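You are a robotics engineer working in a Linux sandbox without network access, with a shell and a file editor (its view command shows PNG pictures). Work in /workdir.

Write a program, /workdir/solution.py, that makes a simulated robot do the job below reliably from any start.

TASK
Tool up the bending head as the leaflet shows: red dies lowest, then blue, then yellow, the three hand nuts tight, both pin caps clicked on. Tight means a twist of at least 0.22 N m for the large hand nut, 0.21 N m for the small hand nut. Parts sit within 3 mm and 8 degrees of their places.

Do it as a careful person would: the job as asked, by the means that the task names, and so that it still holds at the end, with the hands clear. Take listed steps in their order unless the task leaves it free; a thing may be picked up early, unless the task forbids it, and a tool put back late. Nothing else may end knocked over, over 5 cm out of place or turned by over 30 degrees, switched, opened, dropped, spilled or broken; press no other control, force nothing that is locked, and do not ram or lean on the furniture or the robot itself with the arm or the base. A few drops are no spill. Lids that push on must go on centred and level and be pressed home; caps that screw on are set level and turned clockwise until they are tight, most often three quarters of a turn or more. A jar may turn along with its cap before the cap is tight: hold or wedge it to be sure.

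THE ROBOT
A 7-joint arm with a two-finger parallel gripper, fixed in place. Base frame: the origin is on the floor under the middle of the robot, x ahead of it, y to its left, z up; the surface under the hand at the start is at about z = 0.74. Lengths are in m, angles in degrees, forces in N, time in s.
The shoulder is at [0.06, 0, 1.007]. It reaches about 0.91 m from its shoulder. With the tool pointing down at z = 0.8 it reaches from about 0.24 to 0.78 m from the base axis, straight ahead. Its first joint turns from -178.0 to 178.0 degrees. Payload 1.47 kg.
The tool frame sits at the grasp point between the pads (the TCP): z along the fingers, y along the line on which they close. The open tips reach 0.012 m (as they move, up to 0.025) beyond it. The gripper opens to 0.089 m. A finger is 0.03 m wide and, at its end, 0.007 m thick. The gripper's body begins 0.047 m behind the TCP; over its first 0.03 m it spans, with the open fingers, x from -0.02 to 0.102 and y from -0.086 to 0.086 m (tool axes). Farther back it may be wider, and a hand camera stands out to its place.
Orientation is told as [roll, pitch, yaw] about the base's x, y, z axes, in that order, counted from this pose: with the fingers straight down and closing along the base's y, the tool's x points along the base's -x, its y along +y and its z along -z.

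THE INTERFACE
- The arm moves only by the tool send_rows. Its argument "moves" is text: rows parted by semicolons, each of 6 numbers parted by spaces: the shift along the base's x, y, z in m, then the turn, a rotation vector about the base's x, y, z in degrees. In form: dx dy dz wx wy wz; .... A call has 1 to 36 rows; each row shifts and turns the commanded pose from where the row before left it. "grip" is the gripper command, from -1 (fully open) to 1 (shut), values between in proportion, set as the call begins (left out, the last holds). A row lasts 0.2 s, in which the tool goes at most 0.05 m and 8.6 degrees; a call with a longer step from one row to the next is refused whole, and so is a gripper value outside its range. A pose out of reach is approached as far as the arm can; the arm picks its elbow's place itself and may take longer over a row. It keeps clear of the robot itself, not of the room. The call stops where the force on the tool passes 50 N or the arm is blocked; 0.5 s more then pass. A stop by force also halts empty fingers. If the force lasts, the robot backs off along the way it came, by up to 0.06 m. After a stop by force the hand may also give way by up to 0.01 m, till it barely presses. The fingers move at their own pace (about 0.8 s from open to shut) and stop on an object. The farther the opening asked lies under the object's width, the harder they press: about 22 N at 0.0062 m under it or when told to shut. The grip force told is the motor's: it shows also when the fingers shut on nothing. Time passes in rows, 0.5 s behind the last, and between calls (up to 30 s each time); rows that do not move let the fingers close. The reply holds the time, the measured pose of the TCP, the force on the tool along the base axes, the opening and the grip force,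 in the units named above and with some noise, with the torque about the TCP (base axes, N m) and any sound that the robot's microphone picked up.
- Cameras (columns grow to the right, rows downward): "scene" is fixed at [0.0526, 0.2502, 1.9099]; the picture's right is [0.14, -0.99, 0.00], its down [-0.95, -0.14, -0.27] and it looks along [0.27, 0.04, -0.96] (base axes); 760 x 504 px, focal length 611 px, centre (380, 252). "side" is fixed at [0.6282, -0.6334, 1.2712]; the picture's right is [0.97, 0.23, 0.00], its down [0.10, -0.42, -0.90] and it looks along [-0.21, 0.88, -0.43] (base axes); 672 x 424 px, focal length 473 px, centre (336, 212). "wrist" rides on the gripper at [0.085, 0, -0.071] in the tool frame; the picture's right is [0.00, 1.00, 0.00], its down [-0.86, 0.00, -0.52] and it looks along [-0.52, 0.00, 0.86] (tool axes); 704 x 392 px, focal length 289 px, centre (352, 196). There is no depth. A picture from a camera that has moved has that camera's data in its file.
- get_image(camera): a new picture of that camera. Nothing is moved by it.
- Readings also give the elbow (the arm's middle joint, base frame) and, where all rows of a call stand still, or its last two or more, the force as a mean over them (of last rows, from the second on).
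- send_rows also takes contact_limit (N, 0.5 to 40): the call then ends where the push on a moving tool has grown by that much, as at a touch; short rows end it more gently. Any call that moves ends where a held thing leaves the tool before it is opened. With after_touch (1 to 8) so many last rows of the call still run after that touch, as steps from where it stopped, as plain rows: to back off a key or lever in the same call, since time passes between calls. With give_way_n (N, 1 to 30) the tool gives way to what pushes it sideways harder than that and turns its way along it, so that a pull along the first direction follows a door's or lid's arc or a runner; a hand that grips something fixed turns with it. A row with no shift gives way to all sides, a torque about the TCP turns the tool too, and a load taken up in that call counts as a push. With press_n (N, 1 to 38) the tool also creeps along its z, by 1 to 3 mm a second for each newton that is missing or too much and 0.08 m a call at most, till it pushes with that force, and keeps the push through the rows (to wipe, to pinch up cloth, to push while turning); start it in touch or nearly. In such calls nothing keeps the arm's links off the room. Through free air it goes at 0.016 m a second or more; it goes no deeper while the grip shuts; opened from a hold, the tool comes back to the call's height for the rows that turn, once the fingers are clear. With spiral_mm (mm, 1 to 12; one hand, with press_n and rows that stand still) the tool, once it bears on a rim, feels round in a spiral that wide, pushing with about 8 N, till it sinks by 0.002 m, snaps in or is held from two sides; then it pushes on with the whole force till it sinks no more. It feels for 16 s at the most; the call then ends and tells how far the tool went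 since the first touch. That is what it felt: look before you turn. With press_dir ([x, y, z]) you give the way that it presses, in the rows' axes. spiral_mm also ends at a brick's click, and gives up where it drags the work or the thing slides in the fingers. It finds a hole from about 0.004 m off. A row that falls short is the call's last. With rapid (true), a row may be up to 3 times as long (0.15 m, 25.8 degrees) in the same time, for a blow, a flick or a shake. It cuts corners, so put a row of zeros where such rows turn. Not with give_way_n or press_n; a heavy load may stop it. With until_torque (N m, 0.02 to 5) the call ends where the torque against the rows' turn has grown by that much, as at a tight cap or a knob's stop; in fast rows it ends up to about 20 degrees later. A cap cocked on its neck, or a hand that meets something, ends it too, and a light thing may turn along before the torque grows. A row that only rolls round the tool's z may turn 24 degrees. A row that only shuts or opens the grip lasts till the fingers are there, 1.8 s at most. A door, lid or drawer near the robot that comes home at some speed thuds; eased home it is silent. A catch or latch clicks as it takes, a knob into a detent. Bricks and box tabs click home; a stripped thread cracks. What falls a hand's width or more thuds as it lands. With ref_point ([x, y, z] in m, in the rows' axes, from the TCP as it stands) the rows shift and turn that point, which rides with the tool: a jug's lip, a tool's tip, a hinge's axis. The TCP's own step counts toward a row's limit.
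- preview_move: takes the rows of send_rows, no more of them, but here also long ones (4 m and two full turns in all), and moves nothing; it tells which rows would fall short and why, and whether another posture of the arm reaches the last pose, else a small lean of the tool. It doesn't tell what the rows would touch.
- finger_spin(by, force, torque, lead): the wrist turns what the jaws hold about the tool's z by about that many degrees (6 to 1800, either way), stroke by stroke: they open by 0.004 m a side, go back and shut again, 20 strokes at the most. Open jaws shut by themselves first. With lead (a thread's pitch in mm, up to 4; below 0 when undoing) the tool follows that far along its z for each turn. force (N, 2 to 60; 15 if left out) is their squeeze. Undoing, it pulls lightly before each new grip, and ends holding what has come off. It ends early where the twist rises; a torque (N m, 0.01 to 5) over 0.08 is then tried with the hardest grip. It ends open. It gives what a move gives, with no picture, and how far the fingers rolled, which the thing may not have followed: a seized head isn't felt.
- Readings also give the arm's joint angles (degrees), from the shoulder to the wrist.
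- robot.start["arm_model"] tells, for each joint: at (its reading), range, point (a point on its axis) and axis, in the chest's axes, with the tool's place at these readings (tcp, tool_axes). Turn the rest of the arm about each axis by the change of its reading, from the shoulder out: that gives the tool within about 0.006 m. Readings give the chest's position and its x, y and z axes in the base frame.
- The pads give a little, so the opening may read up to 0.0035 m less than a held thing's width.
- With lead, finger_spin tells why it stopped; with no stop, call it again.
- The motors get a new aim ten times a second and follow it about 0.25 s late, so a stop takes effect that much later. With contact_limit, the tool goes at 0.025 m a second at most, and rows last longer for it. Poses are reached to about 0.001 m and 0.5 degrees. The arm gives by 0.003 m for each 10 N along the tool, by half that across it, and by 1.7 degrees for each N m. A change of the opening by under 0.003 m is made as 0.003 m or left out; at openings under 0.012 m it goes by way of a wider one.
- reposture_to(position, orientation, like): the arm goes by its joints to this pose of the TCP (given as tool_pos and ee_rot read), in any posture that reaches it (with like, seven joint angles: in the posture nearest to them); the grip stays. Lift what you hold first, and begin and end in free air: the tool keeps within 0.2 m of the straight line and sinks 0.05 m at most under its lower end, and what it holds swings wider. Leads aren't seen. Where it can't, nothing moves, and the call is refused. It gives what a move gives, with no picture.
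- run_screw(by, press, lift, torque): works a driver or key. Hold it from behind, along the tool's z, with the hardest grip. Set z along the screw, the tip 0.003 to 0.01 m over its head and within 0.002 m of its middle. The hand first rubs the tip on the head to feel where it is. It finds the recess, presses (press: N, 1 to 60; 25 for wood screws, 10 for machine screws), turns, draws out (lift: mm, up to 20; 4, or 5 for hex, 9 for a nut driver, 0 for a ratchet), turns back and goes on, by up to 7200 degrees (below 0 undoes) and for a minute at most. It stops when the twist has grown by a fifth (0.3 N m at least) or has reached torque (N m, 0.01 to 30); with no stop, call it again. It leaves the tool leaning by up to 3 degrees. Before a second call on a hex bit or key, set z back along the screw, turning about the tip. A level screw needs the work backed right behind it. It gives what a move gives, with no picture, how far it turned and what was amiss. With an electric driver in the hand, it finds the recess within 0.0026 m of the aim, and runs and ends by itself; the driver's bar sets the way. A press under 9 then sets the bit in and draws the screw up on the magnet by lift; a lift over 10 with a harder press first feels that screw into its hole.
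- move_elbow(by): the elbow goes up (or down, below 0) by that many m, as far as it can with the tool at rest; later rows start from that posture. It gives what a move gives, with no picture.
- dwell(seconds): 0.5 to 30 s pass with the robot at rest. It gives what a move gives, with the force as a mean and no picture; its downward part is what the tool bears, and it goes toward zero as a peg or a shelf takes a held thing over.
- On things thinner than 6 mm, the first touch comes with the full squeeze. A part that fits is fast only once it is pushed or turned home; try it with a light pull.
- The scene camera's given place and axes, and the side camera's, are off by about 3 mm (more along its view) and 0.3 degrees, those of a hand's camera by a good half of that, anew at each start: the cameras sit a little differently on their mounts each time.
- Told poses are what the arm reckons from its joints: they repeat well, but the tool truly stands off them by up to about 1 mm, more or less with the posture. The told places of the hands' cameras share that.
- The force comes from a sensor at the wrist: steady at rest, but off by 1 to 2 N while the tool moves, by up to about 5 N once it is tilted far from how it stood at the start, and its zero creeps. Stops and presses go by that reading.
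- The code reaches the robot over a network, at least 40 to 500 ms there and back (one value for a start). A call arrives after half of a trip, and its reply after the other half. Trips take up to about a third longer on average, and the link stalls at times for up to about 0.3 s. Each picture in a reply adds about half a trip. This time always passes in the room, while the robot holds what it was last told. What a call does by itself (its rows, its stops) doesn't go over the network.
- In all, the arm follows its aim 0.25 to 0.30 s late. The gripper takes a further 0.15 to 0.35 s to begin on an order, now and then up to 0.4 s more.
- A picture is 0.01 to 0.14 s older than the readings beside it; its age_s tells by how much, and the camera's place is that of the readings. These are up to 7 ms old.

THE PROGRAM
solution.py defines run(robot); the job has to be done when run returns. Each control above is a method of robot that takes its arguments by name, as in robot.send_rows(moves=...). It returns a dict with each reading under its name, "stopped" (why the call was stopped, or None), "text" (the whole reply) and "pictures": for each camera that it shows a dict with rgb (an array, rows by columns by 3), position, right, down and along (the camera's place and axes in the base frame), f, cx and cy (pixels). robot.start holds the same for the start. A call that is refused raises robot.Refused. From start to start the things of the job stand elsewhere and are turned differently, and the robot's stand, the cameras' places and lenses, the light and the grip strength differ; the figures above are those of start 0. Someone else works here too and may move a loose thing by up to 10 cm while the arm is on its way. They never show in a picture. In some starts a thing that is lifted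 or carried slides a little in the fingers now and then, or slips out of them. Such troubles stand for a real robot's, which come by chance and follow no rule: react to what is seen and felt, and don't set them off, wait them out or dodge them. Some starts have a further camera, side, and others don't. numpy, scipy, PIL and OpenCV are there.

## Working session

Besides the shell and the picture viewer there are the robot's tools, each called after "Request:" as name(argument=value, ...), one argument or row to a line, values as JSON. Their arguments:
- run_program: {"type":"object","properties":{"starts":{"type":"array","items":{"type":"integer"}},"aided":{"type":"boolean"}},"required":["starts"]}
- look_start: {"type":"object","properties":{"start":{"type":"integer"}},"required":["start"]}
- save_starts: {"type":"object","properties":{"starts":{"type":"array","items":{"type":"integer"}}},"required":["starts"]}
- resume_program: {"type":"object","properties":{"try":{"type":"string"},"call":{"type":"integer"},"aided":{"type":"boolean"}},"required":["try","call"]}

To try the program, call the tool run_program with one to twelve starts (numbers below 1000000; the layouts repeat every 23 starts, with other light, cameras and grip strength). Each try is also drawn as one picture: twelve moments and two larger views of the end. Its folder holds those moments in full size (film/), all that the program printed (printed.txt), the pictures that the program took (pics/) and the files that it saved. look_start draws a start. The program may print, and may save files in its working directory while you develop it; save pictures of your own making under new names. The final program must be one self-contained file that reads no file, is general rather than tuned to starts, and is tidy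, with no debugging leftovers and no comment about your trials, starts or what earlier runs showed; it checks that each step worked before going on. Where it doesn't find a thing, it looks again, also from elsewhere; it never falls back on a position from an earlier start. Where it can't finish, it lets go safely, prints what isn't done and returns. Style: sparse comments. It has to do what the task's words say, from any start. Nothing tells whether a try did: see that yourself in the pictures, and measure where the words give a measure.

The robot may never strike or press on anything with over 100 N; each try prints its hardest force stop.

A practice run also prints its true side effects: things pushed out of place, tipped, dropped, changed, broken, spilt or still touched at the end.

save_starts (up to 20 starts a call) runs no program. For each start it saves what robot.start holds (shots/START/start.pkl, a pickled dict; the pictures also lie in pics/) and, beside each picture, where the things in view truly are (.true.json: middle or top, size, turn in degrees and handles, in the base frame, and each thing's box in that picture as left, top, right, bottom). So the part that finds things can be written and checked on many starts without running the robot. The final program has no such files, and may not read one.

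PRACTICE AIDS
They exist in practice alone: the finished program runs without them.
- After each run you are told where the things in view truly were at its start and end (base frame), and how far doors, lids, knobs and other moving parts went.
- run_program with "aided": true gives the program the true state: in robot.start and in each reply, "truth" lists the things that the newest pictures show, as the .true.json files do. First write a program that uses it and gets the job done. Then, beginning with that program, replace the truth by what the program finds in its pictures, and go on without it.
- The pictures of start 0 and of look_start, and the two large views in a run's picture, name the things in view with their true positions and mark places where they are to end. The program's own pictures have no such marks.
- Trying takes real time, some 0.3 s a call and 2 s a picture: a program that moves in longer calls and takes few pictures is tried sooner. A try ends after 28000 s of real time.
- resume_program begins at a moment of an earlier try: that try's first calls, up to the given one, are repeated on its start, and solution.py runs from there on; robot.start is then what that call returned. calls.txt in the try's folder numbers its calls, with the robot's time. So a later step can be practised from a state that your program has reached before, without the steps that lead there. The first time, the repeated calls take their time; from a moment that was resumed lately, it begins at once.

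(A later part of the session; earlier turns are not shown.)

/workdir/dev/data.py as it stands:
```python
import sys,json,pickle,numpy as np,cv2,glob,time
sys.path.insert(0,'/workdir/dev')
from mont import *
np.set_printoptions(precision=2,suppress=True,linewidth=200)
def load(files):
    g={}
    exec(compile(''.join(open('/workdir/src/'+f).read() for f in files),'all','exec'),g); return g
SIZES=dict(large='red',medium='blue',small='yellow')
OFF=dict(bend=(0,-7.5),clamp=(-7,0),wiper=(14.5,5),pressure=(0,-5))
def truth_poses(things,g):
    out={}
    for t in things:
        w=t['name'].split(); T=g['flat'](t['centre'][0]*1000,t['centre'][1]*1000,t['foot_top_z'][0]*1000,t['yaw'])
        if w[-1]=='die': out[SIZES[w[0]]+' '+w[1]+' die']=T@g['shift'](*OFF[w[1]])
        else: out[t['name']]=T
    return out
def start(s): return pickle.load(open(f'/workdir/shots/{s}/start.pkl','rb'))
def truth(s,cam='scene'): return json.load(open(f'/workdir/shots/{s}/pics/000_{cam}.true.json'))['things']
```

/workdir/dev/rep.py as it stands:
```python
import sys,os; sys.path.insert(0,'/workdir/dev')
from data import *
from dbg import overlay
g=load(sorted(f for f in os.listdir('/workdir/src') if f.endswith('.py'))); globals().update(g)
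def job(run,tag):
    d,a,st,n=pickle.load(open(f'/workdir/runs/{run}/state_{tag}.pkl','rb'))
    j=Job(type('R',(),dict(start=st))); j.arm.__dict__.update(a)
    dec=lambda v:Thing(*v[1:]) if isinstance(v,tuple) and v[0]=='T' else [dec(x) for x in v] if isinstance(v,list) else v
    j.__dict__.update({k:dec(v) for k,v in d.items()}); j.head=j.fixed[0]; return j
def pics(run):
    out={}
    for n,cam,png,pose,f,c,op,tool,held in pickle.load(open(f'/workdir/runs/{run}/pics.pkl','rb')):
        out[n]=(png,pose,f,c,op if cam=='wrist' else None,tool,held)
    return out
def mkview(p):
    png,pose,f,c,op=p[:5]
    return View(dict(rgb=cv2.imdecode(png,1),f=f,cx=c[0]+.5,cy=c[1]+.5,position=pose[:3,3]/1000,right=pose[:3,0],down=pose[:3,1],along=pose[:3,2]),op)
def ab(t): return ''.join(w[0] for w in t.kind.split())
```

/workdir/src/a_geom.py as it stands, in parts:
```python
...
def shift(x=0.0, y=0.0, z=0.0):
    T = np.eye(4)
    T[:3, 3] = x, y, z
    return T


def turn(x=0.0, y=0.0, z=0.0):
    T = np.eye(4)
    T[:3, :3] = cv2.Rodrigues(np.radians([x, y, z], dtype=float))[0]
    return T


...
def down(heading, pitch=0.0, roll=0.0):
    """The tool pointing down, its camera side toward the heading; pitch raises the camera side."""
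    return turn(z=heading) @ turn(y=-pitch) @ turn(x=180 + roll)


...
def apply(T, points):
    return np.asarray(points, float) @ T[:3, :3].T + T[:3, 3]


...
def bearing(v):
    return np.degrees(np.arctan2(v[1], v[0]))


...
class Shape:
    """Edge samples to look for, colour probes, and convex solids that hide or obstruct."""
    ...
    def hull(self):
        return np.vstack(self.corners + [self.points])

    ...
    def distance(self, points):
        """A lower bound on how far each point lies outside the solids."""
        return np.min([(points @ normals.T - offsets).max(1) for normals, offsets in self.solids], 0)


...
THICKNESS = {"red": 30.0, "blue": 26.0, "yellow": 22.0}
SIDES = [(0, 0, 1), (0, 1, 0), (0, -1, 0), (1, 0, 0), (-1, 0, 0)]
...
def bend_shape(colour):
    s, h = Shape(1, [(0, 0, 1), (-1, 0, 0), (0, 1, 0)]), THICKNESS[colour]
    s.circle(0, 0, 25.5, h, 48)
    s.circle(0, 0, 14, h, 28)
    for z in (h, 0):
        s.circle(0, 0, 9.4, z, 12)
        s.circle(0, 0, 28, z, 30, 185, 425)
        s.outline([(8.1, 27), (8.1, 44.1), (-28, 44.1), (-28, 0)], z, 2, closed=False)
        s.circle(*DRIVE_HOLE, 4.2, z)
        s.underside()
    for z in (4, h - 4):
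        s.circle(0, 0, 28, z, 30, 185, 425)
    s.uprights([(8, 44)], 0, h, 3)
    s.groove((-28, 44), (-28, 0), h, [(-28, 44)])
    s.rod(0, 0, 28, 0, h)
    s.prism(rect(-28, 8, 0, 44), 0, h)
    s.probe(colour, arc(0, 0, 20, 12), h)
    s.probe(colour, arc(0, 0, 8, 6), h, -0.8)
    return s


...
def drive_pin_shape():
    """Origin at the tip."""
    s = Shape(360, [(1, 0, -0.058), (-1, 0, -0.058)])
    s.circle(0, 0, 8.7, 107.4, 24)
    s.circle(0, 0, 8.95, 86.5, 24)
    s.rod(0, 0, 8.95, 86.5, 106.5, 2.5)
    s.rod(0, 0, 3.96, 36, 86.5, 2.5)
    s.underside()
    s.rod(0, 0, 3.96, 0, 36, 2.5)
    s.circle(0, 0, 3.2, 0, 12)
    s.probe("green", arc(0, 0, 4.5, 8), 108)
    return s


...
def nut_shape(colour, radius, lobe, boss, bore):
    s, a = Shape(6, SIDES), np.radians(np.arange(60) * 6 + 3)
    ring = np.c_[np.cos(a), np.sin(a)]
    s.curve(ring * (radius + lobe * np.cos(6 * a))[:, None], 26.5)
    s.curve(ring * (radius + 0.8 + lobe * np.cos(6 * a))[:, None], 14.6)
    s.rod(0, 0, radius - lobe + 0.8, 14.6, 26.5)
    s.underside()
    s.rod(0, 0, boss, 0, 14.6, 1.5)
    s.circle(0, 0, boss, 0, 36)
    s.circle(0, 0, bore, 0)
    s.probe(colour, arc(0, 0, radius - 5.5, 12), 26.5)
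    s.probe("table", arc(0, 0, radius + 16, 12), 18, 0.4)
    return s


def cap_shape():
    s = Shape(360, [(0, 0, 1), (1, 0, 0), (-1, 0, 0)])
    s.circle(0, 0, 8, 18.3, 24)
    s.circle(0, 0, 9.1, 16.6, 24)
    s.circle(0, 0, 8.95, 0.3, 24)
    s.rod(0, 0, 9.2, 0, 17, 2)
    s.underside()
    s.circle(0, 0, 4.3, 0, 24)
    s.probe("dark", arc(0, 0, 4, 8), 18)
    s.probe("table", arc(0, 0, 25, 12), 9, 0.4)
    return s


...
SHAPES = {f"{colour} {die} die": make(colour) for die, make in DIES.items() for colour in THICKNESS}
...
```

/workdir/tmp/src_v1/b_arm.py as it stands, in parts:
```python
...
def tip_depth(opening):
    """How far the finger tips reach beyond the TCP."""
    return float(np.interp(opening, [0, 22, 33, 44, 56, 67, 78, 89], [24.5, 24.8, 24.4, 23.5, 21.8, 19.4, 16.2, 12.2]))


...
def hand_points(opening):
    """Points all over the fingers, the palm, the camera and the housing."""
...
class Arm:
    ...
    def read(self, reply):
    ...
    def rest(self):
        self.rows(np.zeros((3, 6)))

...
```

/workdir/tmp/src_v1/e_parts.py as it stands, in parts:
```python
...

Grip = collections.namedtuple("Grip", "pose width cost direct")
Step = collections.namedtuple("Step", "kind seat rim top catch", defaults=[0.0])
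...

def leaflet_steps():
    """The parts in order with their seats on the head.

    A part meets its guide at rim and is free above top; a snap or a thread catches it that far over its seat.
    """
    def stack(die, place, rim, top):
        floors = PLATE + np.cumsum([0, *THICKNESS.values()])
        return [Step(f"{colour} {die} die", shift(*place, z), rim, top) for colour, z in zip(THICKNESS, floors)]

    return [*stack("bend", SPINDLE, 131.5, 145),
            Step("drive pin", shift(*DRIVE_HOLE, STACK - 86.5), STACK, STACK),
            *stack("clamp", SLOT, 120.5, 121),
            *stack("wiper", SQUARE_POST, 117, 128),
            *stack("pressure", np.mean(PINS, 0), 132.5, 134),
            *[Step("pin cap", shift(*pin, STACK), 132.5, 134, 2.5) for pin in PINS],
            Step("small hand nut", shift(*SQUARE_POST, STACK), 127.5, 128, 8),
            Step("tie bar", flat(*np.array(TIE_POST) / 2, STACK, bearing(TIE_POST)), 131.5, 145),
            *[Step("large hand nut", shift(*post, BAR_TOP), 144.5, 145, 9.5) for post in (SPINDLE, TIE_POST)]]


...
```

View /workdir/start0/pics/000_scene.png

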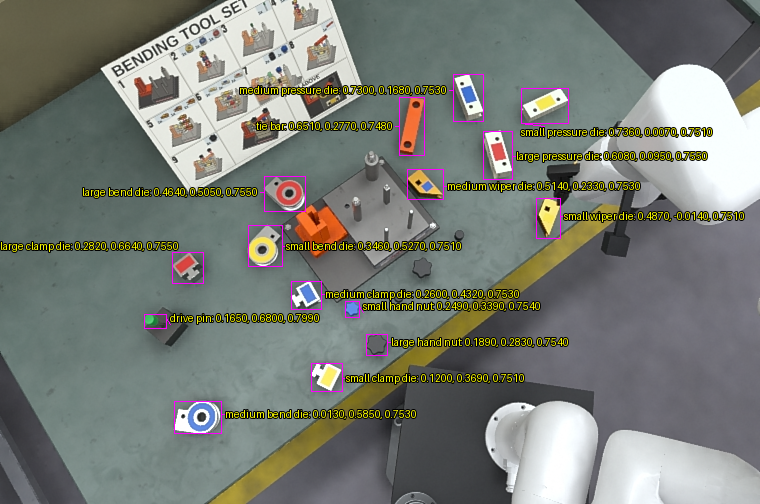

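```bash
cd /workdir && cp -r src tmp/src_v2 && python3 - <<'EOF'
import re
s=open('src/e_parts.py').read()
a=s.index('Grip = collections'); b=s.index('def leaflet_steps')
new='''Grip = collections.namedtuple("Grip", "pose width cost skew plain")
Step = collections.namedtuple("Step", "kind seat rim top catch", defaults=[0.0])
TIGHT = {"small hand nut": 0.21, "large hand nut": 0.22}
THREAD_TURNS = 6
MAX_LEAN = 66


def plain_grips(kind):
    """Grips from straight above with which an upright part can be fitted."""
    top = THICKNESS.get(kind.split()[0]) or SHAPES[kind].hull[:, 2].max()
    x, y, width, depth = {"bend die": (-4, 8, 72, 17), "clamp die": (18.5, 0, 42, 15), "wiper die": (0, -5, 32, 15),
                          "pressure die": (0, 5, 32, 14), "tie bar": (26, 0, 28, 11), "drive pin": (0, 0, 18, 17),
                          "pin cap": (0, 0, 18, 12), "small hand nut": (0, 0, 26, 11),
                          "large hand nut": (0, 0, 37, 11)}[family(kind)]
    return [Grip(shift(x, y, top - depth + tip_depth(width)) @ down(heading), width, 0, 0, True) for heading in (0, 180)]


def family(kind):
    return kind.split(" ", 1)[1] if kind.endswith("die") else kind


def pinches(kind):
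    """Blocks of the part whose opposite faces can be gripped: axis, extents along x, y and z, and a handicap."""
    z = 0, THICKNESS.get(kind.split()[0], 16)

    def along(y, *spans):
        return [(axis, span, y, z, 12 * (k > 0)) for k, span in enumerate(spans) for axis in (1, 2)]

    def nut(flats, lobes):
        return [(1, (-6, 6), (-flats, flats), (14.6, 26.5), 0), (0, (-lobes, lobes), (-3, 3), (14.6, 26.5), 10)]

    return {"bend die": [(1, (-8, 0), (-28, 44), z, 0), (2, (-22, 16), (-12, 28), z, 0)],
            "clamp die": [(1, (0, 26), (-21, 21), z, 0), (0, (-16, 30), (-12, 12), z, 5), (2, (0, 24), (-20, 20), z, 0)],
            "wiper die": along((-21, 11), (-18, 16)),
            "pressure die": along((-11, 21), (-18, 18), (-45, -15), (15, 45)),
            "tie bar": along((-14, 14), (-18, 18), (-42, -12), (12, 42)),
            "drive pin": [(1, (-2, 2), (-9, 9), (86.5, 107), 0)],
            "pin cap": [(1, (-2, 2), (-9, 9), (0, 18), 0)],
            "small hand nut": nut(13, 14), "large hand nut": nut(18.5, 20)}[family(kind)]


def pads_on(block, axis, T, floors):
    """The tool, turned as in T, where its pads cover the most of the block with the tips clear of the floors."""
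    middle, half, width = block.mean(1), np.ptp(block, axis=1) / 2 * (np.arange(3) != axis), np.ptp(block[axis])
    face = np.array(list(itertools.product(np.linspace(-0.9, 0.9, 7), repeat=3))) * half
    tips = np.array(list(itertools.product(range(-14, 15, 2), [0], range(-16, 19))))
    x, _, z = (face @ T[:3, :3] - tips[:, None]).T
    cover = ((np.abs(x) < 14) & (z < -0.5) & (z > -34)).mean(0)
    tips = middle + tips @ T[:3, :3].T
    for floor in floors:
        cover *= apply(floor, tips)[:, 2] - 16 * abs((floor @ T)[2, 0]) > 2
    best = np.argmax(cover - 0.002 * np.linalg.norm(tips - middle, axis=1))
    return shift(*tips[best]) @ T @ shift(z=-tip_depth(width)), cover[best]


@functools.cache
def grips(kind, start, end):
    """Tool poses in the part's frame that serve to take it from one of its rests and to put it down in another."""
    shape, found = SHAPES[kind], plain_grips(kind) if start == end == 0 else []
    floors = shape.rests[start], shape.rests[end]
    downs = -np.array([floor[2, :3] for floor in floors])
    for (axis, *block, handicap), angle, side in itertools.product(pinches(kind), range(-60, 61, 10), (1, -1)):
        y, width = side * np.eye(3)[axis], np.ptp(block[axis])
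        z = apply(turn(*y * angle), downs[0])
        if np.abs(downs @ y).max() > 0.01 or downs[1] @ z < np.cos(np.radians(MAX_LEAN)):
            continue
        T = np.eye(4)
        T[:3, :3] = np.c_[np.cross(y, z), y, z]
        T, cover = pads_on(np.array(block, float), axis, T, floors)
        hand = apply(T, hand_points(round(width + 12)))
        if cover > 0.25 and shape.distance(hand).min() > 1.5 and min(apply(floor, hand)[:, 2].min() for floor in floors) > 1.5:
            cost = 10 + handicap + 40 * (1 - cover) + 0.6 * abs(angle) * (start == end)
            skews = (0, 15, -15, 30, -30, 42, -42) if width < 35 and shape.radius > 35 and start == end else (0,)
            found += [Grip(T, width, cost + 1.5 * abs(skew), skew, False) for skew in skews]
    return found


@functools.cache
def turns_left(kind):
    """For each rest of the part, how often it has to be turned over and put down before it can be fitted."""
    rests = range(len(SHAPES[kind].rests))
    turns = [0 if rest == 0 or kind == "drive pin" else np.inf for rest in rests]
    for _, start, end in itertools.product(rests, repeat=3):
        if turns[end] + 1 < turns[start] and grips(kind, start, end):
            turns[start] = turns[end] + 1
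    return turns


def readings(thing):
    """The poses that look the same as the thing's, each with the rest that it comes nearest to."""
    shape, pose, found = thing.shape, thing.pose, []
    if shape.folds == 360 and np.hypot(*pose[2, :2]) > 0.05:
        pose = pose @ turn(z=bearing(-pose[2, :2]))
    folds = min(shape.folds, 12)
    for k in range(folds):
        T = pose @ turn(z=360 * k / folds)
        found += [(T[2, :3] @ rest[2, :3], T, index) for index, rest in enumerate(shape.rests)]
    best = max(match for match, *_ in found)
    return [(T, index) for match, T, index in found if match > best - 0.08]


'''
open('src/e_parts.py','w').write(s[:a]+new+s[b:])
s=open('src/a_geom.py').read()
s=s.replace('Shape(1, [(0, 0, 1), (-1, 0, 0), (0, 1, 0)])','Shape(1, [(0, 0, 1), (-1, 0, 0), (0, 1, 0), (0.88, 0.48, 0)])')
s=s.replace('Shape(360, [(1, 0, -0.058), (-1, 0, -0.058)])','Shape(360, [(1, 0, -0.058)])')
s=s.replace('Shape(360, [(0, 0, 1), (1, 0, 0), (-1, 0, 0)])','Shape(360, [(0, 0, 1), (1, 0, 0)])')
s=s.replace('s, a = Shape(6, SIDES),','s, a = Shape(6, [(0, 0, 1), (0, 1, 0), (1, 0, 0)]),')
open('src/a_geom.py','w').write(s)
EOF
cat > tmp/t.py <<'EOF'
import sys; sys.path.insert(0,'/workdir/dev')
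from rep import *
for kind in ['red bend die','yellow bend die','red clamp die','yellow wiper die','yellow pressure die','tie bar','drive pin','pin cap','small hand nut','large hand nut']:
    t0=time.time(); sh=SHAPES[kind]; n=len(sh.rests)
    print(kind,sh.faces,turns_left(kind),'%.1fs'%(time.time()-t0))
    print('   ',[[sum(g.skew==0 for g in grips(kind,a,b)) for b in range(n)] for a in range(n)])
EOF
python3 tmp/t.py
```

```text
red bend die [(0, 0, -1), (0, 0, 1), (-1, 0, 0), (0, 1, 0), (0.88, 0.48, 0)] [0, 2, 1, 2, 3] 0.1s
    [[24, 0, 4, 0, 0], [0, 22, 4, 0, 0], [4, 4, 44, 4, 0], [0, 0, 4, 24, 11], [0, 0, 0, 10, 22]]
yellow bend die [(0, 0, -1), (0, 0, 1), (-1, 0, 0), (0, 1, 0), (0.88, 0.48, 0)] [0, 2, 1, 2, 3] 0.1s
    [[24, 0, 4, 0, 0], [0, 22, 4, 0, 0], [4, 4, 44, 4, 0], [0, 0, 4, 24, 11], [0, 0, 0, 10, 22]]
red clamp die [(0, 0, -1), (0, 0, 1), (0, 1, 0), (0, -1, 0), (1, 0, 0), (-1, 0, 0)] [0, 2, 1, 1, 1, 1] 0.1s
    [[46, 0, 4, 4, 4, 4], [0, 44, 4, 4, 4, 4], [4, 4, 44, 0, 4, 4], [4, 4, 0, 44, 4, 4], [4, 4, 4, 4, 44, 0], [4, 4, 4, 4, 0, 44]]
yellow wiper die [(0, 0, -1), (0, 0, 1), (0, 1, 0), (0, -1, 0), (1, 0, 0), (-1, 1, 0)] [0, 2, 2, 2, 1, 3] 0.2s
    [[24, 0, 0, 0, 4, 0], [0, 22, 0, 0, 4, 0], [0, 0, 21, 0, 3, 14], [0, 0, 0, 22, 4, 0], [4, 4, 3, 4, 20, 0], [0, 0, 14, 0, 0, 22]]
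yellow pressure die [(0, 0, -1), (0, 0, 1), (0, 1, 0), (0, -1, 0), (1, 0, 0), (-1, 0, 0)] [0, 2, 2, 2, 1, 1] 0.3s
    [[68, 0, 0, 0, 15, 15], [0, 66, 0, 0, 15, 15], [0, 0, 62, 0, 13, 13], [0, 0, 0, 62, 13, 13], [15, 15, 13, 13, 88, 0], [15, 15, 13, 13, 0, 88]]
tie bar [(0, 0, -1), (0, 0, 1), (0, 1, 0), (0, -1, 0), (1, 0, 0), (-1, 0, 0)] [0, 2, 2, 2, 1, 1] 0.4s
    [[66, 0, 0, 0, 16, 16], [0, 64, 0, 0, 16, 16], [0, 0, 64, 0, 16, 16], [0, 0, 0, 64, 16, 16], [16, 16, 16, 16, 84, 0], [16, 16, 16, 16, 0, 84]]
drive pin [(0, 0, -1), (1, 0, -0.058)] [0, 0] 0.0s
    [[28, 6], [6, 22]]
pin cap [(0, 0, -1), (0, 0, 1), (1, 0, 0)] [0, inf, inf] 0.0s
    [[24, 0, 0], [0, 22, 0], [0, 0, 22]]
small hand nut [(0, 0, -1), (0, 0, 1), (0, 1, 0), (1, 0, 0)] [0, inf, 1, 1] 0.1s
    [[46, 0, 4, 4], [0, 44, 0, 0], [4, 0, 22, 0], [4, 0, 0, 22]]
large hand nut [(0, 0, -1), (0, 0, 1), (0, 1, 0), (1, 0, 0)] [0, 2, 1, 1] 0.1s
    [[46, 0, 4, 4], [0, 44, 1, 1], [4, 1, 22, 0], [4, 1, 0, 22]]
```

```bash
cd /workdir && python3 - <<'EOF'
s=open('src/e_parts.py').read()
a=s.index('@functools.cache\ndef grips'); b=s.index('@functools.cache\ndef turns_left')
new='''@functools.cache
def grips(kind, start, end):
    """Grips that serve to take the part from one of its rests and to put it down in another, or just over it."""
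    shape, found = SHAPES[kind], plain_grips(kind) if start == end == 0 else []
    downs = -np.array([shape.rests[rest][2, :3] for rest in (start, end)])
    for (axis, *block, handicap), angle, side in itertools.product(pinches(kind), range(-60, 61, 10), (1, -1)):
        y, width = side * np.eye(3)[axis], np.ptp(block[axis])
        z = apply(turn(*y * angle), downs[0])
        if np.abs(downs @ y).max() > 0.01 or downs[1] @ z < np.cos(np.radians(MAX_LEAN)):
            continue
        for drop in (0, 4, 8):
            floors = shape.rests[start], shift(z=drop) @ shape.rests[end]
            T, cover = pads_on(np.array(block, float), axis, np.c_[np.cross(y, z), y, z], floors)
            hand = apply(T, hand_points(round(width + 12)))
            if cover > 0.3 and min(shape.distance(hand).min(), *(apply(floor, hand)[:, 2].min() for floor in floors)) > 1.5:
                cost = 10 + handicap + 40 * (1 - cover) + 2 * drop + 0.6 * abs(angle) * (start == end)
                skews = (0, 15, -15, 30, -30, 42, -42) if width < 35 < shape.radius and start == end else (0,)
                found += [Grip(T, width, cost + 1.5 * abs(skew), skew, False) for skew in skews]
                break
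    return found


'''
s=s[:a]+new+s[b:]
a=s.index('def pads_on'); b=s.index('@functools.cache\ndef grips')
new='''def pads_on(block, axis, R, floors):
    """The tool, turned by R, where its pads cover the most of the block with the tips clear of the floors."""
    middle, half = block.mean(1), np.ptp(block, axis=1) / 2 * (np.arange(3) != axis)
    face = np.array(list(itertools.product(np.linspace(-0.9, 0.9, 7), repeat=3))) * half
    tips = np.array(list(itertools.product(range(-14, 15, 2), [0], range(-16, 19))))
    x, _, z = (face @ R - tips[:, None]).T
    cover = ((np.abs(x) < 14.5) & (z < -0.5) & (z > -34)).mean(0)
    tips = middle + tips @ R.T
    for floor in floors:
        cover *= apply(floor, tips)[:, 2] - 16 * abs(floor[2, :3] @ R[:, 0]) > 2
    best = np.argmax(cover - 0.002 * np.linalg.norm(tips - middle, axis=1))
    T = shift(*tips[best])
    T[:3, :3] = R
    return T @ shift(z=-tip_depth(np.ptp(block[axis]))), cover[best]


'''
s=s[:a]+new+s[b:]
open('src/e_parts.py','w').write(s)
EOF
cat >> tmp/t.py <<'EOF'
for kind,a,b in (('pin cap',2,0),('pin cap',1,2),('small hand nut',1,2),('small hand nut',2,0),('red bend die',2,0),('drive pin',1,0),('pin cap',0,0)):
    print(kind,a,b)
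    for g in grips(kind,a,b):
        T=SHAPES[kind].rests[a]@g.pose; E=SHAPES[kind].rests[b]@g.pose
        print('   cost %.0f'%g.cost,'pitch %.0f -> %.0f'%(np.degrees(np.arcsin(T[2,0])),np.degrees(np.arcsin(E[2,0]))),'tip',apply(g.pose,(0,0,tip_depth(g.width))).round(1),g.width)
EOF
python3 tmp/t.py | grep -v "^    \[\["
```

```text
red bend die [(0, 0, -1), (0, 0, 1), (-1, 0, 0), (0, 1, 0), (0.88, 0.48, 0)] [0, 2, 1, 2, 3] 0.2s
yellow bend die [(0, 0, -1), (0, 0, 1), (-1, 0, 0), (0, 1, 0), (0.88, 0.48, 0)] [0, 2, 1, 2, 3] 0.2s
red clamp die [(0, 0, -1), (0, 0, 1), (0, 1, 0), (0, -1, 0), (1, 0, 0), (-1, 0, 0)] [0, 2, 1, 1, 1, 1] 0.2s
yellow wiper die [(0, 0, -1), (0, 0, 1), (0, 1, 0), (0, -1, 0), (1, 0, 0), (-1, 1, 0)] [0, 2, 2, 2, 1, 3] 0.3s
yellow pressure die [(0, 0, -1), (0, 0, 1), (0, 1, 0), (0, -1, 0), (1, 0, 0), (-1, 0, 0)] [0, 2, 2, 2, 1, 1] 0.6s
tie bar [(0, 0, -1), (0, 0, 1), (0, 1, 0), (0, -1, 0), (1, 0, 0), (-1, 0, 0)] [0, 2, 2, 2, 1, 1] 0.6s
drive pin [(0, 0, -1), (1, 0, -0.058)] [0, 0] 0.0s
pin cap [(0, 0, -1), (0, 0, 1), (1, 0, 0)] [0, 2, 1] 0.1s
small hand nut [(0, 0, -1), (0, 0, 1), (0, 1, 0), (1, 0, 0)] [0, 2, 1, 1] 0.1s
large hand nut [(0, 0, -1), (0, 0, 1), (0, 1, 0), (1, 0, 0)] [0, 2, 1, 1] 0.1s
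pin cap 2 0
   cost 51 pitch -40 -> 50 tip [-3.3  0.   6.6] 18
   cost 50 pitch 50 -> -40 tip [-5.2  0.   5.9] 18
   cost 44 pitch 60 -> -30 tip [-7.9  0.   6.7] 18
pin cap 1 2
   cost 52 pitch -30 -> 60 tip [0.7 0.  6.3] 18
   cost 51 pitch 50 -> -40 tip [4.4 0.  2.2] 18
   cost 44 pitch 60 -> -30 tip [5.9 0.  0.8] 18
small hand nut 1 2
   cost 56 pitch 60 -> -30 tip [0.  8.7 9.4] 28
small hand nut 2 0
   cost 32 pitch -40 -> 50 tip [ 0.  -2.3 14.7] 28
   cost 31 pitch -30 -> 60 tip [ 0.   0.7 17.8] 28
   cost 26 pitch 50 -> -40 tip [ 0.  -3.6 12.3] 28
   cost 22 pitch 60 -> -30 tip [ 0.  -5.7 10.4] 28
red bend die 2 0
   cost 18 pitch -40 -> 50 tip [-14.    8.   14.5] 72
   cost 18 pitch -30 -> 60 tip [-13.9   8.   16.2] 72
   cost 19 pitch 50 -> -40 tip [-13.7   8.   12.7] 72
   cost 19 pitch 60 -> -30 tip [-11.5   8.   10.1] 72
drive pin 1 0
   cost 27 pitch -40 -> 47 tip [-3.3  0.  88.9] 18
   cost 24 pitch -30 -> 57 tip [-1.1  0.  87.9] 18
   cost 24 pitch 30 -> -57 tip [-1.1  0.  87.9] 18
   cost 27 pitch 40 -> -47 tip [-3.3  0.  88.9] 18
   cost 27 pitch 50 -> -37 tip [-5.2  0.  90.4] 18
   cost 25 pitch 60 -> -27 tip [-7.1  0.  88.7] 18
pin cap 0 0
   cost 0 pitch 0 -> 0 tip [ 0.  -0.   6.3] 18
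   cost 0 pitch 0 -> 0 tip [0.  0.  6.3] 18
   cost 45 pitch -40 -> -40 tip [10.2  0.  12.4] 18
   cost 45 pitch -40 -> -40 tip [-10.2   0.   12.4] 18
   cost 39 pitch -30 -> -30 tip [10.7  0.  10.5] 18
   cost 39 pitch -30 -> -30 tip [-10.7   0.   10.5] 18
   cost 33 pitch -20 -> -20 tip [11.1  0.   7.7] 18
   cost 33 pitch -20 -> -20 tip [-11.1   0.    7.7] 18
   cost 23 pitch -10 -> -10 tip [10.9  0.   4.8] 18
   cost 23 pitch -10 -> -10 tip [-10.9   0.    4.8] 18
   cost 16 pitch 0 -> 0 tip [0. 0. 3.] 18
   cost 16 pitch 0 -> 0 tip [0. 0. 3.] 18
   cost 23 pitch 10 -> 10 tip [-10.9   0.    4.8] 18
   cost 23 pitch 10 -> 10 tip [10.9  0.   4.8] 18
   cost 33 pitch 20 -> 20 tip [-11.1   0.    7.7] 18
   cost 33 pitch 20 -> 20 tip [11.1  0.   7.7] 18
   cost 39 pitch 30 -> 30 tip [-10.7   0.   10.5] 18
   cost 39 pitch 30 -> 30 tip [10.7  0.  10.5] 18
   cost 45 pitch 40 -> 40 tip [-10.2   0.   12.4] 18
   cost 45 pitch 40 -> 40 tip [10.2  0.  12.4] 18
   cost 53 pitch 50 -> 50 tip [-8.7  0.  14.7] 18
   cost 53 pitch 50 -> 50 tip [ 8.7  0.  14.7] 18
   cost 58 pitch 60 -> 60 tip [-7.6  0.  16.2] 18
   cost 58 pitch 60 -> 60 tip [ 7.6  0.  16.2] 18
```

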